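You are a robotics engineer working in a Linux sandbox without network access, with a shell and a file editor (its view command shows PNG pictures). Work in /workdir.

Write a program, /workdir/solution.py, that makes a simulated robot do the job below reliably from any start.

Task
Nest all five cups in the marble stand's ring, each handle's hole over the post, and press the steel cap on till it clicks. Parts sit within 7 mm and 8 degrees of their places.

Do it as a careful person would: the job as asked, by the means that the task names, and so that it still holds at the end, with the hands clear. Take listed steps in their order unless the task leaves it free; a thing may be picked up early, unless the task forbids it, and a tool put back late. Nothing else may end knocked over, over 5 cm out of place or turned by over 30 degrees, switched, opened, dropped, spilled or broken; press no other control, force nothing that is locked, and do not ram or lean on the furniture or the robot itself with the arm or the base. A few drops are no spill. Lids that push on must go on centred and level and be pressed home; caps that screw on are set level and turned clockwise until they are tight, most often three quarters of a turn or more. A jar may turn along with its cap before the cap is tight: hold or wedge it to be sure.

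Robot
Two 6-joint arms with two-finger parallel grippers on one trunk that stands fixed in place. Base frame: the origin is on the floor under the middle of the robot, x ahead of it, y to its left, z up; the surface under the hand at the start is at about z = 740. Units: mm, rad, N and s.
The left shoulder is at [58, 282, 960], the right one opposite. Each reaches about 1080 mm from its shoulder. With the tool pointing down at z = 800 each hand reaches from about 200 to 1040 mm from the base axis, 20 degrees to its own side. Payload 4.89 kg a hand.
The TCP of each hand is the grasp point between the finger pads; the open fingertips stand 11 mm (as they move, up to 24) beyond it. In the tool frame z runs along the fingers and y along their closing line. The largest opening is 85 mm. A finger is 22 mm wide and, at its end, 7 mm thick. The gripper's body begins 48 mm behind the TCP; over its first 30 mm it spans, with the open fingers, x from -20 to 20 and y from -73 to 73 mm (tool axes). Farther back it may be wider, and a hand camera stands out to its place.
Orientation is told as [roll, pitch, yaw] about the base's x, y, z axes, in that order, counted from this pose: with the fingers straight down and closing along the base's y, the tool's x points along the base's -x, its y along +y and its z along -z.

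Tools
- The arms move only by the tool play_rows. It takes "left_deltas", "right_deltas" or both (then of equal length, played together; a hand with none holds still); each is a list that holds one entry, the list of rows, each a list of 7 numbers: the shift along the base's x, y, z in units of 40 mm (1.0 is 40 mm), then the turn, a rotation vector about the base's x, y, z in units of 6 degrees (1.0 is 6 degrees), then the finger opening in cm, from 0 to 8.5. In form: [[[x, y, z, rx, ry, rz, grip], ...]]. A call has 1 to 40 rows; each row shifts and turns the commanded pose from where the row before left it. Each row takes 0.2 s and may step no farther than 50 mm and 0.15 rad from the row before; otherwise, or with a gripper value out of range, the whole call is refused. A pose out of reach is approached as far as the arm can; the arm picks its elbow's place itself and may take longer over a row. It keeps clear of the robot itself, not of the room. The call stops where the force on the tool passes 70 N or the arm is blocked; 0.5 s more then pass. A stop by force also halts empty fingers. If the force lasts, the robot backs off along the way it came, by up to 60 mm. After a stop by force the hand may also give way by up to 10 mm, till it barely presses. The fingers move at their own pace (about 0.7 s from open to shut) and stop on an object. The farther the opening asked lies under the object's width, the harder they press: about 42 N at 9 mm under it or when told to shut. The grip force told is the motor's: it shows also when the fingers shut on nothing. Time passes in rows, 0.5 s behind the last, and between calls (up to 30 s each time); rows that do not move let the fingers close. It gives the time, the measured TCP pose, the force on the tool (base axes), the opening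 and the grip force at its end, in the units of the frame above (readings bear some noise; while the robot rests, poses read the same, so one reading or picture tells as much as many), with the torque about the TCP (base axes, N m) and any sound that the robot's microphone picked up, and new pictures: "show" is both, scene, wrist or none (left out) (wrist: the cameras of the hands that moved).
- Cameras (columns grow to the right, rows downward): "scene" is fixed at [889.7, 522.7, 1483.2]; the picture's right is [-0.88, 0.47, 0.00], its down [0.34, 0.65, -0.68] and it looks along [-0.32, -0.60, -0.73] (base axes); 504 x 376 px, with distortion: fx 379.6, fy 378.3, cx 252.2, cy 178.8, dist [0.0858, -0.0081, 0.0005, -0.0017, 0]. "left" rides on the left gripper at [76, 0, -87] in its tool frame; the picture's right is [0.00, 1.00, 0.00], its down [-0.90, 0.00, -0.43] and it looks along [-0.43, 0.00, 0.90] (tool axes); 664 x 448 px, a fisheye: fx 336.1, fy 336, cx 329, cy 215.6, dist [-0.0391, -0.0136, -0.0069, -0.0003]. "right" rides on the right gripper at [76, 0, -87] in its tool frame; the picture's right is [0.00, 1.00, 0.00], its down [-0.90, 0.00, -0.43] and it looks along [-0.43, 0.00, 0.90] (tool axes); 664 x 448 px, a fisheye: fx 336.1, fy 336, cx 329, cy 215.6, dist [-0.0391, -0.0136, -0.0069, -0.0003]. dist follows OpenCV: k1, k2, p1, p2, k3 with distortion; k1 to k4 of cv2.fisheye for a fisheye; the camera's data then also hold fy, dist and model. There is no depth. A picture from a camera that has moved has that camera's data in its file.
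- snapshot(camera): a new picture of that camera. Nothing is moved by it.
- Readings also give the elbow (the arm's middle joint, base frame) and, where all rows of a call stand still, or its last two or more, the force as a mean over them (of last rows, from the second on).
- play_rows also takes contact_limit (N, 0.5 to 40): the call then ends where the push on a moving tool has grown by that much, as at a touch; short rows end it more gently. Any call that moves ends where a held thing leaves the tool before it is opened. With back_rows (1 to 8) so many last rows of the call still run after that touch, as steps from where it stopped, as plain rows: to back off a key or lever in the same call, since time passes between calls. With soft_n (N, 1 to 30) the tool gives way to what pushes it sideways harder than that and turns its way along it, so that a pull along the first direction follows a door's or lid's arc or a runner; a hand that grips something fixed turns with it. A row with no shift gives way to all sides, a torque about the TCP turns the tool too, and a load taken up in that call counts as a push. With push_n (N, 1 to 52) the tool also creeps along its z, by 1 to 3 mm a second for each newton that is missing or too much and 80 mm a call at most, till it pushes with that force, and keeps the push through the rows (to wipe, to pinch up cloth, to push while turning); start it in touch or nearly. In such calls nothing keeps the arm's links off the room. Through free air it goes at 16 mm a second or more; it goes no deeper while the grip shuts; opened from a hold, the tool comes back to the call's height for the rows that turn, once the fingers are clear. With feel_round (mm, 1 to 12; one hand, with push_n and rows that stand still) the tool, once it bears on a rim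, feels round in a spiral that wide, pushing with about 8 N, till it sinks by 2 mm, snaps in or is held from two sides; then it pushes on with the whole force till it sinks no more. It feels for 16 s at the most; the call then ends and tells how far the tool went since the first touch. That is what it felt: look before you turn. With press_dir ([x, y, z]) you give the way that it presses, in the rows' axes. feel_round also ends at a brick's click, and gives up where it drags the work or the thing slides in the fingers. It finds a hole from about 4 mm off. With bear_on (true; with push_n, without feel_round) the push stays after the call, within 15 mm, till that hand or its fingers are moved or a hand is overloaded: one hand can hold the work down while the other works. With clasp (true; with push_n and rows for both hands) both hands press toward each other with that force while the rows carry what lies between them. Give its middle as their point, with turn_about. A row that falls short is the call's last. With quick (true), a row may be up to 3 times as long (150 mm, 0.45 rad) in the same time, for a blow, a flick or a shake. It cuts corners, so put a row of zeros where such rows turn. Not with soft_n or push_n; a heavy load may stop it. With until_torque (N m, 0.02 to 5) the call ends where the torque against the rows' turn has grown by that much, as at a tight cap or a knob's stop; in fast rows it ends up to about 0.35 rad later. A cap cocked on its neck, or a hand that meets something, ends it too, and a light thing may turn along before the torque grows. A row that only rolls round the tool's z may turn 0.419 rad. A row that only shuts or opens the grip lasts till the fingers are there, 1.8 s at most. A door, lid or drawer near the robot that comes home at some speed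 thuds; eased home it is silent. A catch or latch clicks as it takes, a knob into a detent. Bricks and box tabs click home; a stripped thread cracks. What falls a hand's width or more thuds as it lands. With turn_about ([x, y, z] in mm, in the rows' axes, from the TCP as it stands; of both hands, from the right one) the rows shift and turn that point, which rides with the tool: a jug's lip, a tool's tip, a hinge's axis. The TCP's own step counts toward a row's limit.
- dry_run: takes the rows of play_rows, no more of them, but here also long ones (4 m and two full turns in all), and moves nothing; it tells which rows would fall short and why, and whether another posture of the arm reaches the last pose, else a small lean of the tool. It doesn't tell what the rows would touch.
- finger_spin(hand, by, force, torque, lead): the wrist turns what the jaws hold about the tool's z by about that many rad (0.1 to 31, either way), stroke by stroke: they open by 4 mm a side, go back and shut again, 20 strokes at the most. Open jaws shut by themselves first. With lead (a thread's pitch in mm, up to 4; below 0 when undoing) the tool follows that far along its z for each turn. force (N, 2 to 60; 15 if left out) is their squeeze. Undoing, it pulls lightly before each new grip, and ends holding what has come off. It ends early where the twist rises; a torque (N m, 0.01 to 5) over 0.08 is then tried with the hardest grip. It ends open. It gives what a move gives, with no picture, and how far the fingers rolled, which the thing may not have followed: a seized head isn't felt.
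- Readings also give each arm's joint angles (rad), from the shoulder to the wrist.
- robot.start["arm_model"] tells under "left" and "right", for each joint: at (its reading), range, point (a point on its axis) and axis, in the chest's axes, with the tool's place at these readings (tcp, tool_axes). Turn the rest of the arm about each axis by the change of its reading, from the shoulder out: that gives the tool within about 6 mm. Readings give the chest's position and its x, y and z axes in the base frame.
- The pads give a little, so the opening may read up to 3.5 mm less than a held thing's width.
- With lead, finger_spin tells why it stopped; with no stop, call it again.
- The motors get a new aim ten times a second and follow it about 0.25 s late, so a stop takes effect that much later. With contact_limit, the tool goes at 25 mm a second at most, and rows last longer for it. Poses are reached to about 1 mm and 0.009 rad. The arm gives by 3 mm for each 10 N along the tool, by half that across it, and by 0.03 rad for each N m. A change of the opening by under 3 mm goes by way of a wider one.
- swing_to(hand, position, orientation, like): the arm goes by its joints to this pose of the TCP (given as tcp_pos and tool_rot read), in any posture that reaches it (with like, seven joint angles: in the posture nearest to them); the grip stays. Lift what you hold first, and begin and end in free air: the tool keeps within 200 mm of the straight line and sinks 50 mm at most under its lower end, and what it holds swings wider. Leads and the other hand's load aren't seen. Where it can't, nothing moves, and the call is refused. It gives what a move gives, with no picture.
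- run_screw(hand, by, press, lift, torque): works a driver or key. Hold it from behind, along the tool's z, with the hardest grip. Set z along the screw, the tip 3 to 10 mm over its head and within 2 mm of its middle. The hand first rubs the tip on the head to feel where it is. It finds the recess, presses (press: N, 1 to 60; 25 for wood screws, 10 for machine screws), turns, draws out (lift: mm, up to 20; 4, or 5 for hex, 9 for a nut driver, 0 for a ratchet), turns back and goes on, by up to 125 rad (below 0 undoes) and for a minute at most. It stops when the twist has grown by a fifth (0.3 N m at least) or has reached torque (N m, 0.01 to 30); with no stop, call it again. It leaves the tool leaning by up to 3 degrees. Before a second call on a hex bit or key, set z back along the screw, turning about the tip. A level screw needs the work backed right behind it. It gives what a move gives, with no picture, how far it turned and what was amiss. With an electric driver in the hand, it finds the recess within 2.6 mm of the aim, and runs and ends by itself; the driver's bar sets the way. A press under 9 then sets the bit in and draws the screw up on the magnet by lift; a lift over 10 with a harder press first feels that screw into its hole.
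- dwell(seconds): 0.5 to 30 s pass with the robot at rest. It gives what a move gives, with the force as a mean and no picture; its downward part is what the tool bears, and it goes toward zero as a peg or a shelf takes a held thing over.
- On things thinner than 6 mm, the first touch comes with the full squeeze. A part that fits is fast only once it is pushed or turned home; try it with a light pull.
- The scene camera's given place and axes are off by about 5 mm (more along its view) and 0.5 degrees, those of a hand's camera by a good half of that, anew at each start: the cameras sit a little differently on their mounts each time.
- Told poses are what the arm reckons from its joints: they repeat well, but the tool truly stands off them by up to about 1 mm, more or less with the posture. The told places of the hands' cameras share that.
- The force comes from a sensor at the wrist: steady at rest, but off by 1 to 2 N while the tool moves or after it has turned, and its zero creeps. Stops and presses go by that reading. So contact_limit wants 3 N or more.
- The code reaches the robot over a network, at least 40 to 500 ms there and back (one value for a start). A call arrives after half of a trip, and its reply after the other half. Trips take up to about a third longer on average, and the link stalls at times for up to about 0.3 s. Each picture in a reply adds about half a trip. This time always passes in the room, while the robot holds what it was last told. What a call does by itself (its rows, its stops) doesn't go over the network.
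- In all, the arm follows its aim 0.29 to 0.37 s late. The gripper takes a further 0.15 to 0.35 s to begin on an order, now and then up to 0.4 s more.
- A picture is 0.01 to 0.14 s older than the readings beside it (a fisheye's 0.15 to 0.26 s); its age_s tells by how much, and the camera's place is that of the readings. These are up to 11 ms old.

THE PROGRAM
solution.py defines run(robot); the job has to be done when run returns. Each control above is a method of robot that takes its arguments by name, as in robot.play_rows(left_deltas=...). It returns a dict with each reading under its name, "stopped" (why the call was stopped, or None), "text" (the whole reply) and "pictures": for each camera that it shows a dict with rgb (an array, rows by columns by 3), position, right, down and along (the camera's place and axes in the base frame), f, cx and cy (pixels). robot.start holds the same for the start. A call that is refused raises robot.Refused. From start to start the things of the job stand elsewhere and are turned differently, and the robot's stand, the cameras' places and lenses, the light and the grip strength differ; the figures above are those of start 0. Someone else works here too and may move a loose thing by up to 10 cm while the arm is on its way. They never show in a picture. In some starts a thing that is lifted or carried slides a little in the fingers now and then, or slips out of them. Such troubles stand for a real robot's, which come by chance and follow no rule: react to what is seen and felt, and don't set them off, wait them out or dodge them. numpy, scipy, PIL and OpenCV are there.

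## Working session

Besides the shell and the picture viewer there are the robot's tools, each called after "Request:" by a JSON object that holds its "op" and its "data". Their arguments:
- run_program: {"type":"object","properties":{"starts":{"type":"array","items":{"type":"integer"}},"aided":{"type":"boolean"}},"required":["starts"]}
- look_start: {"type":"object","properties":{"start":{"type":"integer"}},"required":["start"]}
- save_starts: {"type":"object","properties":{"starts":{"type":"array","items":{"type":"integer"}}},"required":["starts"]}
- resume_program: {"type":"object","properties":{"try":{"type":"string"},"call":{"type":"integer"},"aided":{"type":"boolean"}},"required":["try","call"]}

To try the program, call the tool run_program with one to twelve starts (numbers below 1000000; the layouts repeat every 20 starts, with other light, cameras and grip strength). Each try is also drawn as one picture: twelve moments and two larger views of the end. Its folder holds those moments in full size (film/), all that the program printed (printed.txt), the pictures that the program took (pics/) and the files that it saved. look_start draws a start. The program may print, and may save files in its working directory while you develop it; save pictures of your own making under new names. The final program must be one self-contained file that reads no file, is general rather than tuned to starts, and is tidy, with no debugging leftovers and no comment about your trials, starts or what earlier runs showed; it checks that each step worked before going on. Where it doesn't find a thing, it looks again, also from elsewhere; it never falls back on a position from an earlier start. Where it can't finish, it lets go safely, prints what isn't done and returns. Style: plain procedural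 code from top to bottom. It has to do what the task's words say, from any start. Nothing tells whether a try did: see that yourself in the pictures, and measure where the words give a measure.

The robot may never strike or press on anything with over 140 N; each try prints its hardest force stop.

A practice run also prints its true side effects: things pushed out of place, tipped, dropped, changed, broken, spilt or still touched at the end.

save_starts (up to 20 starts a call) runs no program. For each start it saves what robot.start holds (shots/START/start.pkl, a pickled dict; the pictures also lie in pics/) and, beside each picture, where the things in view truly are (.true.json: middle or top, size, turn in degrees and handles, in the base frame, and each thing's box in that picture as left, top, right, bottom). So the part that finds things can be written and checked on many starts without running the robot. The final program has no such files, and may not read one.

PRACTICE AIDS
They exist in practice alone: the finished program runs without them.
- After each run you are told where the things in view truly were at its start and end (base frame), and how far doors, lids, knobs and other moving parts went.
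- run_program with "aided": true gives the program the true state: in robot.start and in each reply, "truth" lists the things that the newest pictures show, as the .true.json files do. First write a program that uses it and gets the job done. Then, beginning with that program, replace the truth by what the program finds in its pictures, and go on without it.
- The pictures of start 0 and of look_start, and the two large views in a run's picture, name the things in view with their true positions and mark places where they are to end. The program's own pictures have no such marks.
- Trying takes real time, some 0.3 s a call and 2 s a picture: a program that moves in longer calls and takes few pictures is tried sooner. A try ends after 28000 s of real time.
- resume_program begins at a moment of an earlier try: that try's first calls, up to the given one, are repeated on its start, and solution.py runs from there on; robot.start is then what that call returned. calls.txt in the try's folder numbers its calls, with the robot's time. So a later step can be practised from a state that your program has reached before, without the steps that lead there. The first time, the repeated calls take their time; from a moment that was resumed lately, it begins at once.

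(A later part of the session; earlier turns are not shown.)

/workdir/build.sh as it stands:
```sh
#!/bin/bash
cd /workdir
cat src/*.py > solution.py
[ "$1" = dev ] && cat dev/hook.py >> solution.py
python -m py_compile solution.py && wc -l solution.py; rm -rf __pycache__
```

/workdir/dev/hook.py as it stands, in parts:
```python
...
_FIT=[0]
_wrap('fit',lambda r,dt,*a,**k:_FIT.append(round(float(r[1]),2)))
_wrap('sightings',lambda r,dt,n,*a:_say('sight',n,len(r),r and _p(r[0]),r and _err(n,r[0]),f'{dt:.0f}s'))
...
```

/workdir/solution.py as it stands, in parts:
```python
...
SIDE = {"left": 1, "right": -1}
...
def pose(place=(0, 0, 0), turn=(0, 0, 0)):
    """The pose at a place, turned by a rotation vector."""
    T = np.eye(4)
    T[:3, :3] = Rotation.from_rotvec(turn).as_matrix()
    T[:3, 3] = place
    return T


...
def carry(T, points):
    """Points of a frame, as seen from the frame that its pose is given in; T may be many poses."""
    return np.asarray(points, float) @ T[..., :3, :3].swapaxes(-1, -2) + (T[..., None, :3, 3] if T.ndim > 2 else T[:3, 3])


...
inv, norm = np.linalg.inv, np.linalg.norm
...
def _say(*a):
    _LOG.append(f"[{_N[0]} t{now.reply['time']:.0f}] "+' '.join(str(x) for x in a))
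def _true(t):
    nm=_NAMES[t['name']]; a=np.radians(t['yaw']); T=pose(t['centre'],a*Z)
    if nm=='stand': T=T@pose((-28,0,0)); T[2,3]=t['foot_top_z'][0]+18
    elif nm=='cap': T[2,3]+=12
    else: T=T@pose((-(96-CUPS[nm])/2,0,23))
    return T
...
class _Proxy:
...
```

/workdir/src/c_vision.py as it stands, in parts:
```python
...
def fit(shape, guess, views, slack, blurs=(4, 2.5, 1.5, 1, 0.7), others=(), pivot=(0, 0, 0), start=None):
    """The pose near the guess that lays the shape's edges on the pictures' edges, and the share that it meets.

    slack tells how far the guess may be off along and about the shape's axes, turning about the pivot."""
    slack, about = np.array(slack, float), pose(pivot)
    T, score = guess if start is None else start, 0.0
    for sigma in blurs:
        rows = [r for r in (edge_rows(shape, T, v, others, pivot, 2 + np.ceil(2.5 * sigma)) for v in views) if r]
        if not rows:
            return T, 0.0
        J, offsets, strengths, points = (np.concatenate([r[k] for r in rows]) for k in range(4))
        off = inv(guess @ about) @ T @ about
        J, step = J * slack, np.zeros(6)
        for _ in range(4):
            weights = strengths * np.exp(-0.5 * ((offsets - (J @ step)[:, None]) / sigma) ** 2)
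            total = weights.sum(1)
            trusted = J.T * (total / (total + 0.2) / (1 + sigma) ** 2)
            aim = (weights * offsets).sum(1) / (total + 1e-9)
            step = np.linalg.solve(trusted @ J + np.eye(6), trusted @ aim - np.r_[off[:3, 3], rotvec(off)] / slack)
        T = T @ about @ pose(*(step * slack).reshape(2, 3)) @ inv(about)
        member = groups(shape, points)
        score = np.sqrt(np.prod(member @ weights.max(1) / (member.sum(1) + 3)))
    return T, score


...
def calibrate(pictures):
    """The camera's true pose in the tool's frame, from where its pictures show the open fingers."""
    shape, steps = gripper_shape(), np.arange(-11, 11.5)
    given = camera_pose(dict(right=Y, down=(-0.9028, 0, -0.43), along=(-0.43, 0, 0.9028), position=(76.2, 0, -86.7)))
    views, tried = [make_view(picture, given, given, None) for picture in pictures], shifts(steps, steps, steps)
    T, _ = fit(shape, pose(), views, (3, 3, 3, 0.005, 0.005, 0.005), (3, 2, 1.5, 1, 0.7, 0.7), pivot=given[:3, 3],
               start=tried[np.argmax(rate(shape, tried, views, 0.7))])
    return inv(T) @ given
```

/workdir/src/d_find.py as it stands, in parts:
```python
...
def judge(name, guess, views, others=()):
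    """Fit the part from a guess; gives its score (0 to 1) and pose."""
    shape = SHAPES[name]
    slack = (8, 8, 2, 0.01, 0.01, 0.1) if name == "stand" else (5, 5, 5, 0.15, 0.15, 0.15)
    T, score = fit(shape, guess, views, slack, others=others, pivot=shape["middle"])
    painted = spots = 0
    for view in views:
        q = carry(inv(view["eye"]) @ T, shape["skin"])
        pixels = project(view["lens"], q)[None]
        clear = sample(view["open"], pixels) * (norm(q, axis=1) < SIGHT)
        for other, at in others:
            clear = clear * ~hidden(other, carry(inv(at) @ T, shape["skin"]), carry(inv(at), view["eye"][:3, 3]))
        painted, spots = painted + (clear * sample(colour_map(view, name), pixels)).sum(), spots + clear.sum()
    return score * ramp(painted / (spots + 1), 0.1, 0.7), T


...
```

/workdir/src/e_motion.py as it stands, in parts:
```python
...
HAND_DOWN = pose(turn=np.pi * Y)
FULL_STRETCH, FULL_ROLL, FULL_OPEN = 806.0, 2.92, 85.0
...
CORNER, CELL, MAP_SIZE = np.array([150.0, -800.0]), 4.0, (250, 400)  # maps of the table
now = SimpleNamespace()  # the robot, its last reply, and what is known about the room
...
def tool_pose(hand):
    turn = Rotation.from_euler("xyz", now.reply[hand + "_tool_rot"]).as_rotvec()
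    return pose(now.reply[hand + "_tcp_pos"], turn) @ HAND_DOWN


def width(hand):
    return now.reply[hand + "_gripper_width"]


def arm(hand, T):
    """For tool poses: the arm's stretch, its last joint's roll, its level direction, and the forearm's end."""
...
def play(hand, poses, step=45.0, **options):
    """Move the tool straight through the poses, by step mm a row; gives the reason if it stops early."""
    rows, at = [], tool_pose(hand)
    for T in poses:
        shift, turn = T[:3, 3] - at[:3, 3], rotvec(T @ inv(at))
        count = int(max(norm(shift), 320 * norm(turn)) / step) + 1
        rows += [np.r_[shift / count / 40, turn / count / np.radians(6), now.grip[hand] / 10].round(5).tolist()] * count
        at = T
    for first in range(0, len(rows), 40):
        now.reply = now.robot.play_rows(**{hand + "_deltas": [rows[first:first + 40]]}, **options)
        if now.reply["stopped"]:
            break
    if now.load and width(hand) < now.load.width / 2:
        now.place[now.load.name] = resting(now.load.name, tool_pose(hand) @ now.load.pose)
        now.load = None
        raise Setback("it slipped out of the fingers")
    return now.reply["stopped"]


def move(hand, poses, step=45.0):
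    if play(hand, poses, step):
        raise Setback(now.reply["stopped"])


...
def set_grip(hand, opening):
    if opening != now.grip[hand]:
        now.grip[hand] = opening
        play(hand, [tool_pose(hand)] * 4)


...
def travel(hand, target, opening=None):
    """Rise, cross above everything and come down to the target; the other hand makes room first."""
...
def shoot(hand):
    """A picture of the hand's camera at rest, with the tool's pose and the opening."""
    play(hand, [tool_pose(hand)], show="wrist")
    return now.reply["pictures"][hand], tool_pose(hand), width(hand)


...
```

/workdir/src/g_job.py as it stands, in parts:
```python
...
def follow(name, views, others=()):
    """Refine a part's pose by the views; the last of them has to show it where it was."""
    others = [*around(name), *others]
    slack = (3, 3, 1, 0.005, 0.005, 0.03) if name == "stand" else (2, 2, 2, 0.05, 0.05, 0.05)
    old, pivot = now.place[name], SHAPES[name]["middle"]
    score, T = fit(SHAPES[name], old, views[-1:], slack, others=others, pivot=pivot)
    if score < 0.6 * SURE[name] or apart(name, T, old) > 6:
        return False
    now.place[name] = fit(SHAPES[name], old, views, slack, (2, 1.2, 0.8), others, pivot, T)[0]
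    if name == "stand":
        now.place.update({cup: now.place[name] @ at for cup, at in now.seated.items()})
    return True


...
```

View /workdir/pics/a.png

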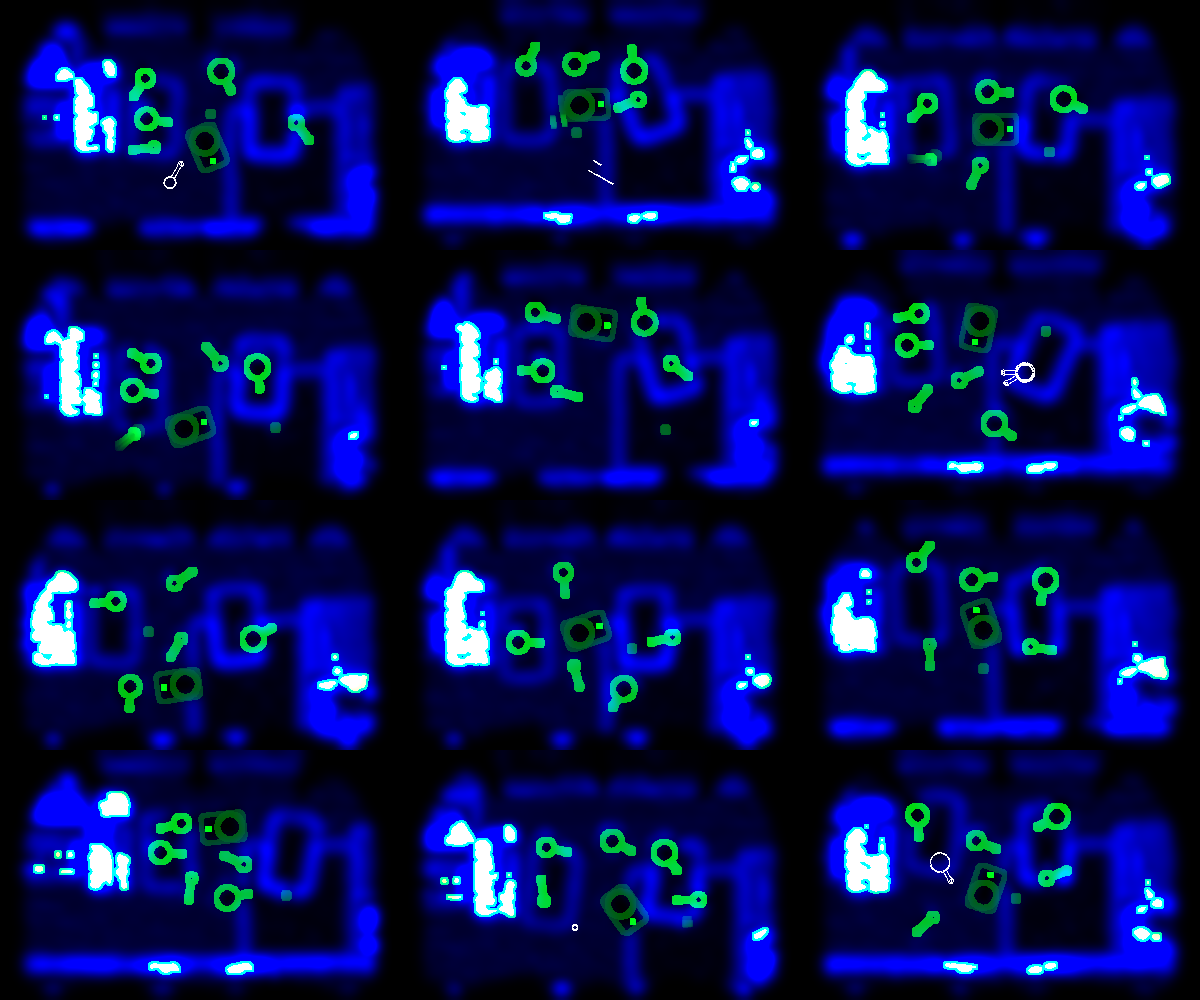

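Request:
{"op": "run_program", "data": {"starts": [60,62], "aided": true}}

```text
start 60: the program ran to its end; ended at 108 s after 31 calls; force stops 0; side effects: none; picture: runs/009_start60/film.png
truly, at the start (base frame, mm): marble cup stand middle [560.0, -30.0, 788.0], turned -157.0 degrees; black nesting cup middle [842.0, -96.0, 763.0], turned -153.0 degrees; blue nesting cup middle [670.0, 186.0, 768.0], turned -99.0 degrees; purple nesting cup middle [810.0, 236.0, 770.0], turned 147.0 degrees; pink nesting cup middle [630.0, -406.0, 763.0], turned -144.0 degrees; white nesting cup middle [556.0, 223.0, 768.0], turned 97.0 degrees; steel end cap middle [694.0, -43.0, 752.0], turned -50.0 degrees; wafer roll middle [666.0, 352.0, 783.0], turned -90.0 degrees; wafer roll middle [702.0, 352.0, 783.0], turned -90.0 degrees; stand pillar middle [618.0, 352.0, 789.0], turned -90.0 degrees; wafer roll middle [738.0, 352.0, 783.0], turned -90.0 degrees; wafer roll middle [774.0, 352.0, 783.0], turned -90.0 degrees; stand pillar middle [566.0, 352.0, 789.0], turned -90.0 degrees; purple ice cream ball middle [646.0, 440.0, 771.0], turned 120.0 degrees; blue ice cream ball middle [716.0, 440.0, 771.0], turned -90.0 degrees; topping board middle [701.0, 400.0, 755.0], turned -90.0 degrees
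truly, at the end (base frame, mm): marble cup stand middle [560.0, -30.0, 788.0], turned -157.0 degrees; black nesting cup middle [842.0, -96.0, 763.0], turned -153.0 degrees; blue nesting cup middle [670.0, 186.0, 768.0], turned -99.0 degrees; purple nesting cup middle [810.0, 236.0, 770.0], turned 147.0 degrees; pink nesting cup middle [630.0, -406.0, 763.0], turned -144.0 degrees; white nesting cup middle [556.0, 223.0, 768.0], turned 97.0 degrees; steel end cap middle [694.0, -43.0, 752.0], turned -50.0 degrees; green drying mat middle [678.0, 183.0, 742.0], turned -93.0 degrees; stand pillar middle [566.0, 352.0, 789.0], turned -90.0 degrees; pink ice cream ball middle [576.0, 440.0, 771.0], turned -20.0 degrees; stand pillar middle [618.0, 352.0, 789.0], turned -90.0 degrees; cream drying mat middle [675.0, -286.0, 742.0], turned -91.0 degrees; purple ice cream ball middle [646.0, 440.0, 771.0], turned 120.0 degrees; wafer roll middle [666.0, 352.0, 783.0], turned -90.0 degrees; wafer roll middle [702.0, 352.0, 783.0], turned -90.0 degrees; blue ice cream ball middle [716.0, 440.0, 771.0], turned -90.0 degrees
(to_do[0]):
                    ~~~~^^^^^^^^^^
  File "solution.py", line 1038, in stow
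    locate_stand()
    ~~~~~~~~~~~~^^
  File "solution.py", line 885, in locate_stand
    follow("stand", locate("stand"))
    ~~~~~~^^^^^^^^^^^^^^^^^^^^^^^^^^
  File "solution.py", line 1128, in w
    t=_tm.process_time(); r=f(*a,**k)
                            ~^^^^^^^^
  File "solution.py", line 876, in follow
    if score < 0.6 * SURE[name] or apart(name, T, old) > 6:
       ^^^^^^^^^^^^^^^^^^^^^^^^
ValueError: The truth value of an array with more than one element is ambiguous. Use a.any() or a.all()

start 62: the program ran to its end; ended at 94 s after 30 calls; force stops 0; side effects: none; picture: runs/009_start62/film.png
truly, at the start (base frame, mm): marble cup stand middle [730.0, 53.0, 788.0], turned -87.0 degrees; black nesting cup middle [892.0, -134.0, 768.0], turned 6.0 degrees; blue nesting cup middle [904.0, 75.0, 763.0], turned -68.0 degrees; purple nesting cup middle [915.0, 282.0, 763.0], turned -26.0 degrees; pink nesting cup middle [738.0, -120.0, 768.0], turned 112.0 degrees; white nesting cup middle [703.0, 173.0, 754.0], turned 9.0 degrees; steel end cap middle [619.0, 94.0, 752.0], turned 19.0 degrees; stand pillar middle [616.0, 452.0, 789.0], turned -90.0 degrees; stand pillar middle [668.0, 452.0, 789.0], turned -90.0 degrees; wafer roll middle [716.0, 452.0, 783.0], turned -90.0 degrees; green drying mat middle [733.0, 287.0, 742.0], turned -89.0 degrees; cream drying mat middle [754.0, -188.0, 742.0], turned -69.0 degrees; wafer roll middle [752.0, 452.0, 783.0], turned -90.0 degrees; pink ice cream ball middle [626.0, 540.0, 771.0], turned -20.0 degrees; wafer roll middle [788.0, 452.0, 783.0], turned -90.0 degrees; purple ice cream ball middle [696.0, 540.0, 771.0], turned 120.0 degrees
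truly, at the end (base frame, mm): marble cup stand middle [730.0, 53.0, 788.0], turned -87.0 degrees; black nesting cup middle [892.0, -134.0, 768.0], turned 6.0 degrees; blue nesting cup middle [904.0, 75.0, 763.0], turned -68.0 degrees; purple nesting cup middle [915.0, 282.0, 763.0], turned -26.0 degrees; pink nesting cup middle [738.0, -120.0, 768.0], turned 112.0 degrees; white nesting cup middle [703.0, 173.0, 754.0], turned 9.0 degrees; steel end cap middle [619.0, 94.0, 752.0], turned 19.0 degrees; green drying mat middle [733.0, 287.0, 742.0], turned -89.0 degrees; cream drying mat middle [754.0, -188.0, 742.0], turned -69.0 degrees; stand pillar middle [616.0, 452.0, 789.0], turned -90.0 degrees; stand pillar middle [668.0, 452.0, 789.0], turned -90.0 degrees; pink ice cream ball middle [626.0, 540.0, 771.0], turned -20.0 degrees; wafer roll middle [716.0, 452.0, 783.0], turned -90.0 degrees; wafer roll middle [752.0, 452.0, 783.0], turned -90.0 degrees; wafer roll middle [788.0, 452.0, 783.0], turned -90.0 degrees; purple ice cream ball middle [696.0, 540.0, 771.0], turned 120.0 degrees
(to_do[0]):
                    ~~~~^^^^^^^^^^
  File "solution.py", line 1038, in stow
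    locate_stand()
    ~~~~~~~~~~~~^^
  File "solution.py", line 885, in locate_stand
    follow("stand", locate("stand"))
    ~~~~~~^^^^^^^^^^^^^^^^^^^^^^^^^^
  File "solution.py", line 1128, in w
    t=_tm.process_time(); r=f(*a,**k)
                            ~^^^^^^^^
  File "solution.py", line 876, in follow
    if score < 0.6 * SURE[name] or apart(name, T, old) > 6:
       ^^^^^^^^^^^^^^^^^^^^^^^^
ValueError: The truth value of an array with more than one element is ambiguous. Use a.any() or a.all()
```

```bash
cd /workdir; python - <<'E'
def sub(p,*pairs):
    s=open(p).read()
    for a,b in pairs:
        assert a in s,(p,a); s=s.replace(a,b)
    open(p,'w').write(s)
sub('src/c_vision.py',('return T, 0.0','return 0.0, T'),('    return T, score\n','    return score, T\n'),('T, _ = fit(','_, T = fit('),
 ('"""The pose near the guess that lays the shape\'s edges on the pictures\' edges, and the share that it meets.','"""The share of the shape\'s edges that can be laid on the pictures\' edges near the guess, and the pose for it.'))
sub('src/d_find.py',('T, score = fit(','score, T = fit('))
sub('src/g_job.py',('others, pivot, T)[0]','others, pivot, T)[1]'))
sub('dev/hook.py',('round(float(r[1]),2)','round(float(r[0]),2)'))
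E
cat > dev/sub.py <<'E'
def sub(p,*pairs):
    p='/workdir/'+p; s=open(p).read()
    for a,b in pairs:
        assert s.count(a)==1,(p,a,s.count(a)); s=s.replace(a,b)
    open(p,'w').write(s)
E
./build.sh dev; wc -l src/*; head -12 runs/009_start60/log.txt;  head -12 runs/009_start62/log.txt
```

```text
1154 solution.py
   67 src/a_base.py
  115 src/b_shapes.py
  198 src/c_vision.py
  100 src/d_find.py
  156 src/e_motion.py
  117 src/f_plan.py
  337 src/g_job.py
 1090 total
[4 t10] SURVEY
[24 t53] sight stand 3 [585.8, -19.3, 757.5] h-156.9 t0.2 ERR [0.0, -0.3, -1.1] truth h-157.0 t0 5s
[24 t53] sight cap 1 [693.6, -42.7, 762.5] h0.4 t1.0 ERR [-0.2, 0.2, -1.5] truth h-50.0 t0 5s
[24 t53] sight black 3 [864.6, -85.4, 784.4] h-153.1 t0.4 ERR [0.3, -0.8, -1.7] truth h-153.0 t0 3s
[24 t53] sight blue 3 [673.7, 213.2, 789.8] h-98.7 t0.8 ERR [-0.4, -0.2, -1.5] truth h-99.0 t0 3s
[24 t53] sight purple 3 [838.0, 219.0, 788.4] h146.3 t6.8 ERR [-0.8, 0.6, -1.1] truth h147.0 t7 2s
[24 t53] sight pink 3 [657.7, -389.2, 787.2] h-143.6 t9.3 ERR [-0.9, -0.6, -2.0] truth h-144.0 t11 3s
[24 t53] sight white 3 [559.4, 183.8, 790.0] h96.6 t0.6 ERR [-1.2, -0.3, -0.6] truth h97.0 t0 11s
[31 t108] match stand [6, 7] 0.70 [586.1, -20.0, 758.2] h-157.2 t0.1 ERR [0.4, -0.9, -0.3] truth h-157.0 t0 0s
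Traceback (most recent call last):
  File "solution.py", line 1151, in run
    try: _run(_Proxy(robot))
[4 t9] SURVEY
[24 t46] sight stand 3 [727.4, 80.8, 758.1] h-86.7 t0.3 ERR [-0.9, -0.3, -0.6] truth h-87.0 t0 4s
[24 t46] sight cap 1 [617.9, 93.3, 763.2] h7.0 t1.8 ERR [-1.2, -0.3, -0.8] truth h19.0 t0 5s
[24 t46] sight black 3 [866.3, -136.3, 789.8] h6.5 t0.2 ERR [-0.6, 0.6, -1.1] truth h6.0 t0 3s
[24 t46] sight blue 1 [892.3, 100.7, 785.3] h-67.6 t0.1 ERR [-1.0, -0.2, -0.6] truth h-68.0 t0 2s
[24 t46] sight purple 2 [889.1, 295.0, 787.7] h-26.1 t7.4 ERR [-0.8, -0.5, -1.9] truth h-26.0 t8 2s
[24 t46] sight pink 1 [750.6, -152.8, 789.8] h112.2 t1.0 ERR [-1.1, 0.6, -0.5] truth h112.0 t0 2s
[24 t46] sight white 4 [666.9, 143.3, 759.2] h8.7 t86.1 ERR [-1.4, -1.2, -0.2] truth h9.0 t90 13s
[30 t94] match stand [6, 7] 0.66 [728.2, 81.2, 758.1] h-86.9 t0.2 ERR [-0.2, 0.1, -0.5] truth h-87.0 t0 0s
Traceback (most recent call last):
  File "solution.py", line 1151, in run
    try: _run(_Proxy(robot))
```

Request:
{"op": "run_program", "data": {"starts": [60], "aided": true}}

```text
start 60: the program ran to its end; ended at 547 s after 201 calls; force stops 0; side effects: none; picture: runs/010_start60/film.png
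truly, at the start (base frame, mm): marble cup stand middle [560.0, -30.0, 788.0], turned -157.0 degrees; black nesting cup middle [842.0, -96.0, 763.0], turned -153.0 degrees; blue nesting cup middle [670.0, 186.0, 768.0], turned -99.0 degrees; purple nesting cup middle [810.0, 236.0, 770.0], turned 147.0 degrees; pink nesting cup middle [630.0, -406.0, 763.0], turned -144.0 degrees; white nesting cup middle [556.0, 223.0, 768.0], turned 97.0 degrees; steel end cap middle [694.0, -43.0, 752.0], turned -50.0 degrees; wafer roll middle [666.0, 352.0, 783.0], turned -90.0 degrees; wafer roll middle [702.0, 352.0, 783.0], turned -90.0 degrees; stand pillar middle [618.0, 352.0, 789.0], turned -90.0 degrees; wafer roll middle [738.0, 352.0, 783.0], turned -90.0 degrees; wafer roll middle [774.0, 352.0, 783.0], turned -90.0 degrees; stand pillar middle [566.0, 352.0, 789.0], turned -90.0 degrees; purple ice cream ball middle [646.0, 440.0, 771.0], turned 120.0 degrees; blue ice cream ball middle [716.0, 440.0, 771.0], turned -90.0 degrees; topping board middle [701.0, 400.0, 755.0], turned -90.0 degrees
truly, at the end (base frame, mm): marble cup stand middle [560.0, -30.0, 788.0], turned -157.0 degrees; black nesting cup middle [564.0, -29.0, 781.0], turned -157.0 degrees; blue nesting cup middle [560.0, -31.0, 785.0], turned -158.0 degrees; purple nesting cup middle [556.0, -32.0, 789.0], turned -157.0 degrees; pink nesting cup middle [630.0, -406.0, 763.0], turned -144.0 degrees; white nesting cup middle [556.0, 223.0, 768.0], turned 97.0 degrees; steel end cap middle [694.0, -43.0, 752.0], turned -50.0 degrees; stand pillar middle [566.0, 352.0, 789.0], turned -90.0 degrees; pink ice cream ball middle [576.0, 440.0, 771.0], turned -20.0 degrees; stand pillar middle [618.0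, 352.0, 789.0], turned -90.0 degrees; purple ice cream ball middle [646.0, 440.0, 771.0], turned 120.0 degrees; wafer roll middle [666.0, 352.0, 783.0], turned -90.0 degrees; purple t-shirt middle [389.0, -707.0, 771.0], its own corners (two of the hem, then the upper outer ends) [[333.0, -786.0, 742.0], [311.0, -612.0, 745.0], [380.0, -641.0, 741.0], [389.0, -729.0, 741.0]], the middle of its top edge [406.0, -633.0, 746.0], 19% lying open; wafer roll middle [702.0, 352.0, 783.0], turned -90.0 degrees; blue ice cream ball middle [716.0, 440.0, 771.0], turned -90.0 degrees; topping board middle [701.0, 400.0, 755.0], turned -90.0 degrees
[119] purple: it slipped out of the fingers
[136] purple: it slipped out of the fingers
[150] purple: it slipped out of the fingers
[151] purple: stopped in row 1 (left hand): the held thing left the tool; the commanded pose is now the measured one
[182] purple: row 2 steps farther than a row can; nothing moved
[183] purple: row 2 steps farther than a row can; nothing moved
[184] purple: row 2 steps farther than a row can; nothing moved
[185] purple: row 2 steps farther than a row can; nothing moved
[186] purple: row 2 steps farther than a row can; nothing moved
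[187] purple: row 2 steps farther than a row can; nothing moved
[188] purple: row 2 steps farther than a row can; nothing moved
[189] purple: row 2 steps farther than a row can; nothing moved
[190] purple: row 2 steps farther than a row can; nothing moved
[192] Not done: purple, pink, white, cap
```

```bash
cd /workdir; tail -n +8 runs/010_start60/log.txt | cut -c1-230
```

```text
[24 t53] sight white 2 [559.4, 183.8, 789.7] h96.5 t0.3 ERR [-1.1, -0.4, -1.1] truth h97.0 t0 10s
[31 t108] match stand [6, 7] 0.70 [586.1, -19.8, 758.2] h-157.1 t0.1 ERR [0.3, -0.8, -0.3] truth h-157.0 t0 0s
[31 t108]  follow stand [6, 7] True [0.66, 0.72] [586.1, -19.8, 758.2] h-157.1 t0.1 ERR [0.3, -0.8, -0.3] truth h-157.0 t0
[37 t123] match black [8, 9] 0.69 [864.9, -85.6, 785.2] h-153.2 t0.1 ERR [0.4, -0.9, -0.9] truth h-153.0 t0 0s
[37 t123]  misfit black [290.1 286.4 -19.2]
[37 t123] PLAN black left size 14.0 seats True cost 2.9 lean 23/23 target [586.1, -19.9, 804.2] h-157.1 t0.1 0.5s
[42 t143]  follow black [8, 9, 10] True [0.75, 0.62] [864.8, -85.3, 785.1] h-153.1 t0.3 ERR [0.2, -0.5, -0.9] truth h-153.0 t0
[44 t149]  follow black [8, 9, 10, 11] True [0.73, 0.64] [864.6, -85.4, 785.5] h-153.2 t0.4 ERR [0.1, -0.6, -0.6] truth h-153.0 t0
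[47 t154] NEST
[50 t162]  hold 12 [0.71, 0.71] inhand [55.2, -0.2, 39.8] [0.0, -24.1, -0.1] ERR [-0.4, 0.3, -0.0] truth h-157.0 t2 rel [85.8, -124.9, 61.2]
[50 t162]  follow stand [12] True [0.68, 0.7] [586.3, -19.2, 758.1] h-157.2 t0.2 ERR [0.4, -0.1, -0.5] truth h-157.0 t0
[52 t166]  hold 13 [0.73, 0.73] inhand [55.2, -0.1, 39.8] [-0.0, -24.1, -0.1] ERR [-0.9, 0.0, -0.4] truth h-157.0 t0 rel [85.5, -0.2, 60.6]
[55 t171]  hold 14 [0.71, 0.71] inhand [55.2, -0.1, 39.8] [0.0, -24.1, -0.1] ERR [-1.1, -0.5, -0.3] truth h-157.0 t0 rel [85.5, -0.1, 37.8]
[60 t182]  hold 15 [0.55, 0.55] inhand [55.2, -0.1, 39.7] [-0.1, -24.2, -0.0] ERR [-0.5, -0.2, -0.3] truth h-157.0 t0 rel [85.5, 0.6, -0.5]
[60 t182]  misfit black [ 0.6  0.4 -0.2]
[69 t207] match black [16, 17] 0.60 [587.0, -19.6, 802.9] h-157.1 t0.4 ERR [-0.2, -0.3, -1.3] truth h-157.0 t0 4s
[69 t207]  follow stand [16, 17] True [0.4, 0.43] [586.1, -19.5, 758.0] h-157.1 t0.2 ERR [0.2, -0.5, -0.6] truth h-157.0 t0
[69 t207]  misfit black [ 1.1  1.1 -1.1]
[75 t229] match blue [18, 19] 0.73 [674.6, 213.2, 789.9] h-99.2 t0.0 ERR [0.1, -0.4, -1.1] truth h-99.0 t0 0s
[75 t229]  misfit blue [238.  249.1 -18.8]
[75 t229] PLAN blue left size 14.0 seats True cost 0.3 lean 0/0 target [585.9, -19.6, 808.0] h-157.1 t0.2 0.7s
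[78 t236]  follow blue [18, 19, 20] True [0.77, 0.75] [674.5, 213.3, 790.0] h-99.1 t0.1 ERR [0.0, -0.3, -1.0] truth h-99.0 t0
[80 t242]  follow blue [18, 19, 20, 21] True [0.73, 0.71] [674.6, 213.2, 790.2] h-99.2 t0.3 ERR [0.0, -0.4, -0.8] truth h-99.0 t0
[83 t248] NEST
[86 t254]  hold 22 [0.69, 0.69] inhand [60.0, 0.4, 15.8] [1.1, 0.2, 0.3] ERR [0.2, 0.4, -0.7] truth h-157.0 t1 rel [85.2, -124.5, 60.1]
[86 t254]  follow stand [22] True [0.58, 0.6] [586.5, -19.3, 758.5] h-157.2 t0.3 ERR [0.6, -0.2, -0.2] truth h-157.0 t0
[88 t259]  hold 23 [0.7, 0.7] inhand [60.0, 0.4, 15.8] [1.2, 0.2, 0.3] ERR [-0.6, -0.1, -0.4] truth h-157.0 t1 rel [85.5, -0.4, 60.6]
[91 t264]  hold 24 [0.65, 0.65] inhand [60.0, 0.3, 15.8] [1.1, 0.2, 0.3] ERR [-0.4, 0.9, -1.0] truth h-157.0 t2 rel [85.6, -0.4, 33.5]
[93 t266]    call left [531.0, -42.9, 827.8] F [0.9, 0.7, 0.2] w 14.1 {'contact_limit': 4} ['stopped in row 17 (left hand): the force on the tool changed by as muc']
[94 t271]  hold 25 [0.48, 0.49] inhand [59.9, 0.4, 15.5] [1.5, 0.5, 0.4] ERR [-0.1, 0.3, -0.8] truth h-157.0 t2 rel [85.9, 0.4, 3.4]
[94 t271]  misfit blue [0.4 0.8 4.1]
[103 t297] match blue [26, 27] 0.57 [585.4, -20.7, 806.9] h-158.0 t0.8 ERR [0.1, -0.2, -0.7] truth h-158.0 t0 3s
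[103 t297]  follow stand [26, 27] True [0.52, 0.56] [585.9, -19.5, 757.9] h-157.0 t0.3 ERR [0.1, -0.6, -0.7] truth h-157.0 t0
[103 t297]  misfit blue [1.  1.  0.5]
[109 t319] match purple [28, 29] 0.63 [839.0, 219.0, 788.5] h146.4 t7.1 ERR [0.1, 0.5, -0.9] truth h147.0 t7 3s
[109 t319]  misfit purple [412.5 347.9 -15.9]
[109 t319] PLAN purple left size 14.0 seats True cost 0.3 lean 7/0 target [585.8, -19.7, 811.9] h-157.0 t0.3 0.4s
[112 t328]  follow purple [28, 29, 30] True [0.77, 0.68] [839.1, 219.0, 788.7] h146.5 t7.3 ERR [0.1, 0.4, -0.7] truth h147.0 t7
[114 t333]  follow purple [28, 29, 30, 31] True [0.72, 0.66] [839.1, 219.1, 789.2] h146.5 t7.3 ERR [0.0, 0.4, -0.3] truth h147.0 t7
[117 t339] NEST
[119 t340]    call left [774.3, 205.5, 880.4] F [-4.4, -0.6, -3.1] w 0.0 {} ['stopped in row 27 (left hand): the held thing left the tool; the comma']
[119 t346] PRINT purple: it slipped out of the fingers
[125 t363] match purple [32, 33] 0.65 [745.9, 184.9, 790.1] h52.0 t0.1 ERR [0.3, -0.3, -1.0] truth h52.0 t0 3s
[125 t363]  misfit purple [422.6 259.7 -23.1]
[125 t363] PLAN purple left size 14.0 seats True cost 0.3 lean 0/0 target [585.8, -19.7, 811.9] h-157.0 t0.3 0.5s
[129 t382]  follow purple [32, 33, 34] True [0.8, 0.68] [745.8, 184.8, 790.2] h52.0 t0.2 ERR [0.2, -0.4, -0.8] truth h52.0 t0
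[131 t387]  follow purple [32, 33, 34, 35] True [0.76, 0.66] [745.9, 184.8, 790.7] h52.0 t0.4 ERR [0.2, -0.4, -0.4] truth h52.0 t0
[134 t393] NEST
[136 t394]    call left [754.4, 164.4, 870.8] F [-2.7, -0.2, -1.8] w 0.0 {} ['stopped in row 13 (left hand): the held thing left the tool; the comma']
[136 t398] PRINT purple: it slipped out of the fingers
[142 t413] match purple [36, 37] 0.57 [720.1, 172.2, 789.9] h18.9 t0.3 ERR [-0.1, -0.7, -1.1] truth h19.0 t0 2s
[142 t413]  misfit purple [388.3 234.1 -23.2]
[142 t413] PLAN purple left size 14.0 seats True cost 0.3 lean 0/0 target [585.8, -19.7, 811.9] h-157.0 t0.3 0.6s
[145 t428]  follow purple [36, 37, 38] True [0.78, 0.64] [719.9, 172.2, 790.0] h19.0 t0.4 ERR [-0.2, -0.6, -0.9] truth h19.0 t0
[147 t433]  follow purple [36, 37, 38, 39] True [0.79, 0.64] [720.0, 172.3, 790.6] h19.0 t0.3 ERR [-0.2, -0.6, -0.5] truth h19.0 t0
[150 t439] PRINT purple: it slipped out of the fingers
[151 t439]    call left [776.7, 191.4, 866.0] F [0.2, -0.8, -0.8] w 0.0 {} ['stopped in row 1 (left hand): the held thing left the tool; the comman']
[151 t440] PRINT purple: stopped in row 1 (left hand): the held thing left the tool; the commanded pose is now the measured one
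[157 t456] match purple [40, 41] 0.62 [744.5, 178.6, 790.1] h17.9 t0.1 ERR [0.4, -0.6, -0.9] truth h18.0 t0 3s
[157 t456]  misfit purple [410.6 253.9 -23.1]
[157 t456] PLAN purple left size 14.0 seats True cost 0.3 lean 0/0 target [585.8, -19.7, 811.9] h-157.0 t0.3 0.4s
[160 t472]  follow purple [40, 41, 42] True [0.79, 0.67] [744.4, 178.6, 790.3] h18.0 t0.1 ERR [0.3, -0.7, -0.8] truth h18.0 t0
[162 t478]  follow purple [40, 41, 42, 43] True [0.77, 0.67] [744.4, 178.6, 790.7] h18.0 t0.2 ERR [0.3, -0.6, -0.4] truth h18.0 t0
[165 t484] NEST
[169 t497]  hold 44 [0.7, 0.7] inhand [59.6, 0.2, 15.3] [1.5, 0.6, 0.2] ERR [-0.3, 0.2, 0.4] truth h-157.0 t0 rel [86.1, -124.7, 61.8]
[169 t497]  follow stand [44] True [0.62, 0.64] [586.0, -19.3, 758.2] h-157.2 t0.2 ERR [0.1, -0.2, -0.4] truth h-157.0 t0
[172 t502]  hold 45 [0.65, 0.65] inhand [59.6, 0.2, 15.3] [1.8, 0.6, 0.2] ERR [-0.3, 0.5, 0.1] truth h-157.0 t1 rel [85.8, -0.3, 59.9]
[176 t509]  hold 46 [0.66, 0.66] inhand [59.6, 0.2, 15.3] [1.7, 0.6, 0.2] ERR [0.0, 0.2, 0.7] truth h-157.0 t2 rel [85.7, -0.3, 30.6]
[178 t511]    call left [530.7, -42.0, 831.3] F [0.3, 0.0, 0.7] w 14.1 {'contact_limit': 4} ['stopped in row 17 (left hand): the force on the tool changed by as muc']
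[179 t516]  hold 47 [0.52, 0.31] inhand [59.6, 0.2, 15.4] [1.8, 0.5, 0.3] ERR [-0.4, 0.6, 0.5] truth h-157.0 t1 rel [85.9, -0.3, 3.5]
[179 t516]  misfit purple [0.3 0.2 3.5]
[182 t522] PRINT purple: row 2 steps farther than a row can; nothing moved
[183 t524] PRINT purple: row 2 steps farther than a row can; nothing moved
[184 t526] PRINT purple: row 2 steps farther than a row can; nothing moved
[185 t528] PRINT purple: row 2 steps farther than a row can; nothing moved
[186 t529] PRINT purple: row 2 steps farther than a row can; nothing moved
[187 t531] PRINT purple: row 2 steps farther than a row can; nothing moved
[188 t533] PRINT purple: row 2 steps farther than a row can; nothing moved
[189 t534] PRINT purple: row 2 steps farther than a row can; nothing moved
[190 t536] PRINT purple: row 2 steps farther than a row can; nothing moved
[192 t547] PRINT Not done: purple, pink, white, cap
```

```bash
cd /workdir; ls -ld --time-style=full-iso runs/00[6-9]*/film.png runs/01*/film.png | awk '{print $7,$9}'; ls -l --time-style=full-iso runs/010_start60 runs/009_start6[02] | awk '{print $5,$7,$9}'; ls -l --time-style=full-iso runs/010_start60/pics | awk '{print $7,$9}' | grep png | sed -n '1,60p' | tr '\n' ' '; tail -1 runs/006_start4/calls.txt runs/007_start40/calls.txt; nproc; ps aux --sort=-%cpu | head -5
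```

```text
00:00:00.000000000 runs/006_start104/film.png
00:00:00.000000000 runs/006_start24/film.png
00:00:00.000000000 runs/006_start4/film.png
00:00:00.000000000 runs/006_start44/film.png
00:00:00.000000000 runs/006_start64/film.png
00:00:00.000000000 runs/006_start84/film.png
00:00:00.000000000 runs/007_start40/film.png
00:00:00.000000000 runs/007_start42/film.png
00:00:00.000000000 runs/007_start43/film.png
00:00:00.000000000 runs/007_start46/film.png
00:00:00.000000000 runs/007_start47/film.png
00:00:00.000000000 runs/007_start48/film.png
00:00:00.000000000 runs/007_start51/film.png
00:00:00.000000000 runs/007_start52/film.png
00:00:00.000000000 runs/007_start53/film.png
00:00:00.000000000 runs/007_start56/film.png
00:00:00.000000000 runs/007_start57/film.png
00:00:00.000000000 runs/007_start58/film.png
00:00:00.000000000 runs/008_start4/film.png
00:00:00.000000000 runs/009_start60/film.png
00:00:00.000000000 runs/009_start62/film.png
00:00:00.000000000 runs/010_start60/film.png
  
  
610 00:00:00.000000000 calls.txt
4096 06:16:50.862289731 film
1530372 00:00:00.000000000 film.png
8751117 06:16:39.134289731 log.pkl
1615 06:16:39.132400511 log.txt
4096 06:16:38.959994041 pics
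601 06:16:39.130289731 printed.txt
58078 06:14:04.487792521 solution.py
  
  
  
586 00:00:00.000000000 calls.txt
4096 06:16:36.930289731 film
1441023 00:00:00.000000000 film.png
8751117 06:16:26.934289731 log.pkl
1599 06:16:26.929773864 log.txt
4096 06:16:26.776473795 pics
601 06:16:26.926289731 printed.txt
58078 06:14:04.963873774 solution.py
  
  
  
4084 00:00:00.000000000 calls.txt
4096 06:31:21.918289731 film
1525224 00:00:00.000000000 film.png
44527530 06:30:38.286289731 log.pkl
8666 06:30:38.219654433 log.txt
4096 06:30:03.847527053 pics
866 06:30:38.214904935 printed.txt
58081 06:17:44.264597508 solution.py
00:00:00.000000000 000_left.png 00:00:00.000000000 000_right.png 00:00:00.000000000 000_scene.png 00:00:00.000000000 009_left.png 00:00:00.000000000 013_left.png 00:00:00.000000000 017_left.png 00:00:00.000000000 024_right.png 00:00:00.000000000 028_right.png 00:00:00.000000000 032_right.png 00:00:00.000000000 038_right.png 00:00:00.000000000 043_right.png 00:00:00.000000000 047_right.png 00:00:00.000000000 051_right.png 00:00:00.000000000 058_left.png 00:00:00.000000000 060_left.png 00:00:00.000000000 068_left.png 00:00:00.000000000 070_left.png 00:00:00.000000000 074_left.png 00:00:00.000000000 080_left.png 00:00:00.000000000 086_left.png 00:00:00.000000000 091_left.png 00:00:00.000000000 095_left.png 00:00:00.000000000 098_left.png 00:00:00.000000000 102_left.png 00:00:00.000000000 104_left.png 00:00:00.000000000 111_left.png 00:00:00.000000000 114_left.png 00:00:00.000000000 117_left.png 00:00:00.000000000 121_left.png 00:00:00.000000000 126_left.png 00:00:00.000000000 131_left.png 00:00:00.000000000 135_left.png 00:00:00.000000000 139_left.png 00:00:00.000000000 142_left.png 00:00:00.000000000 144_left.png 00:00:00.000000000 153_left.png 00:00:00.000000000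 157_left.png 00:00:00.000000000 162_left.png 00:00:00.000000000 164_left.png 00:00:00.000000000 173_left.png 00:00:00.000000000 176_left.png 00:00:00.000000000 180_left.png 00:00:00.000000000 182_left.png 00:00:00.000000000 189_left.png 00:00:00.000000000 193_left.png 00:00:00.000000000 196_left.png 00:00:00.000000000 198_left.png 00:00:00.000000000 206_left.png 00:00:00.000000000 209_left.png 00:00:00.000000000 214_left.png 00:00:00.000000000 217_left.png 2
USER       PID %CPU %MEM    VSZ   RSS TTY      STAT START   TIME COMMAND
root         1  0.2  0.2  62168 11268 ?        S<Ll 04:37   0:16 /process_api --firecracker-init --addr 0.0.0.0:2024 --max-ws-buffer-size 32768 --block-local-connections --log-vsock-port 5002 --control-vsock-port 5001 --listen-vsock-port 2024 --tcp-readiness-only --auth-required
root      2990  0.2  0.0      0     0 ?        I    06:10   0:03 [kdamond.0]
root        41  0.0  0.0      0     0 ?        SN   04:37   0:06 [khugepaged]tail: option used in invalid context -- 1
```

```bash
cd /workdir; python - <<'E'
exec(open('dev/sub.py').read())
sub('src/e_motion.py',('320 * norm(turn)','330 * norm(turn)'))
E
cat > dev/exp1.py <<'E'

def run(robot):
    vars(now).update(robot=_Proxy(robot), reply=robot.start, hand="right", grip=dict.fromkeys(SIDE, FULL_OPEN), load=None,
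                     mount={}, grey={}, place={}, seated={}, clutter=np.zeros(MAP_SIZE), wall=900.0)
    h='left'; nm='purple'
    travel(h,pose((700,200,1000))@HAND_DOWN); shoot(h)
    for depth in (24,24,24,7.5,7.5,7.5):
        T=_true(_TR[nm])
        if _TR[nm]['tilt']>15: break
        G=pose((59.5,0,-1.5))@HAND_DOWN@pose((0,0,depth-25.1))
        if abs(arm(h,T@G)[1])>2.9: G=G@pose(turn=np.pi*Z)
        travel(h,pose(50*Z)@T@G,36); move(h,[T@G],20); shoot(h); set_grip(h,0)
        rel=lambda: carry(inv(tool_pose(h)),_TR[nm]['centre'])
        last=rel(); _say('grasp',depth,width(h),now.reply[h+'_gripper_force'],last.round(1),_TR[nm]['tilt']); lt=_TR[nm]['tilt']
        A=tool_pose(h); B=A.copy(); B[:2,3]=(790,120)
        t0=now.reply['time']
        for k,P in enumerate([pose(60*Z)@A]+[pose((0,y,70))@B for y in (0,-60,0,60)*4]):
            play(h,[P],25); r=rel()
            if norm(r-last)>1.5 or abs(_TR[nm]['tilt']-lt)>1.5: _say('  k',k,round(now.reply['time']-t0,1),r.round(1),_TR[nm]['tilt'],width(h)); last=r; lt=_TR[nm]['tilt']
            if width(h)<7: break
        else:
            play(h,[pose(3*Z)@B],20)
        set_grip(h,36); play(h,[pose(60*Z)@tool_pose(h)])
    open('log.txt','w').write('\n'.join(_LOG)+'\n')
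E
./build.sh dev; cat dev/exp1.py >> solution.py
```

```text
1154 solution.py
```

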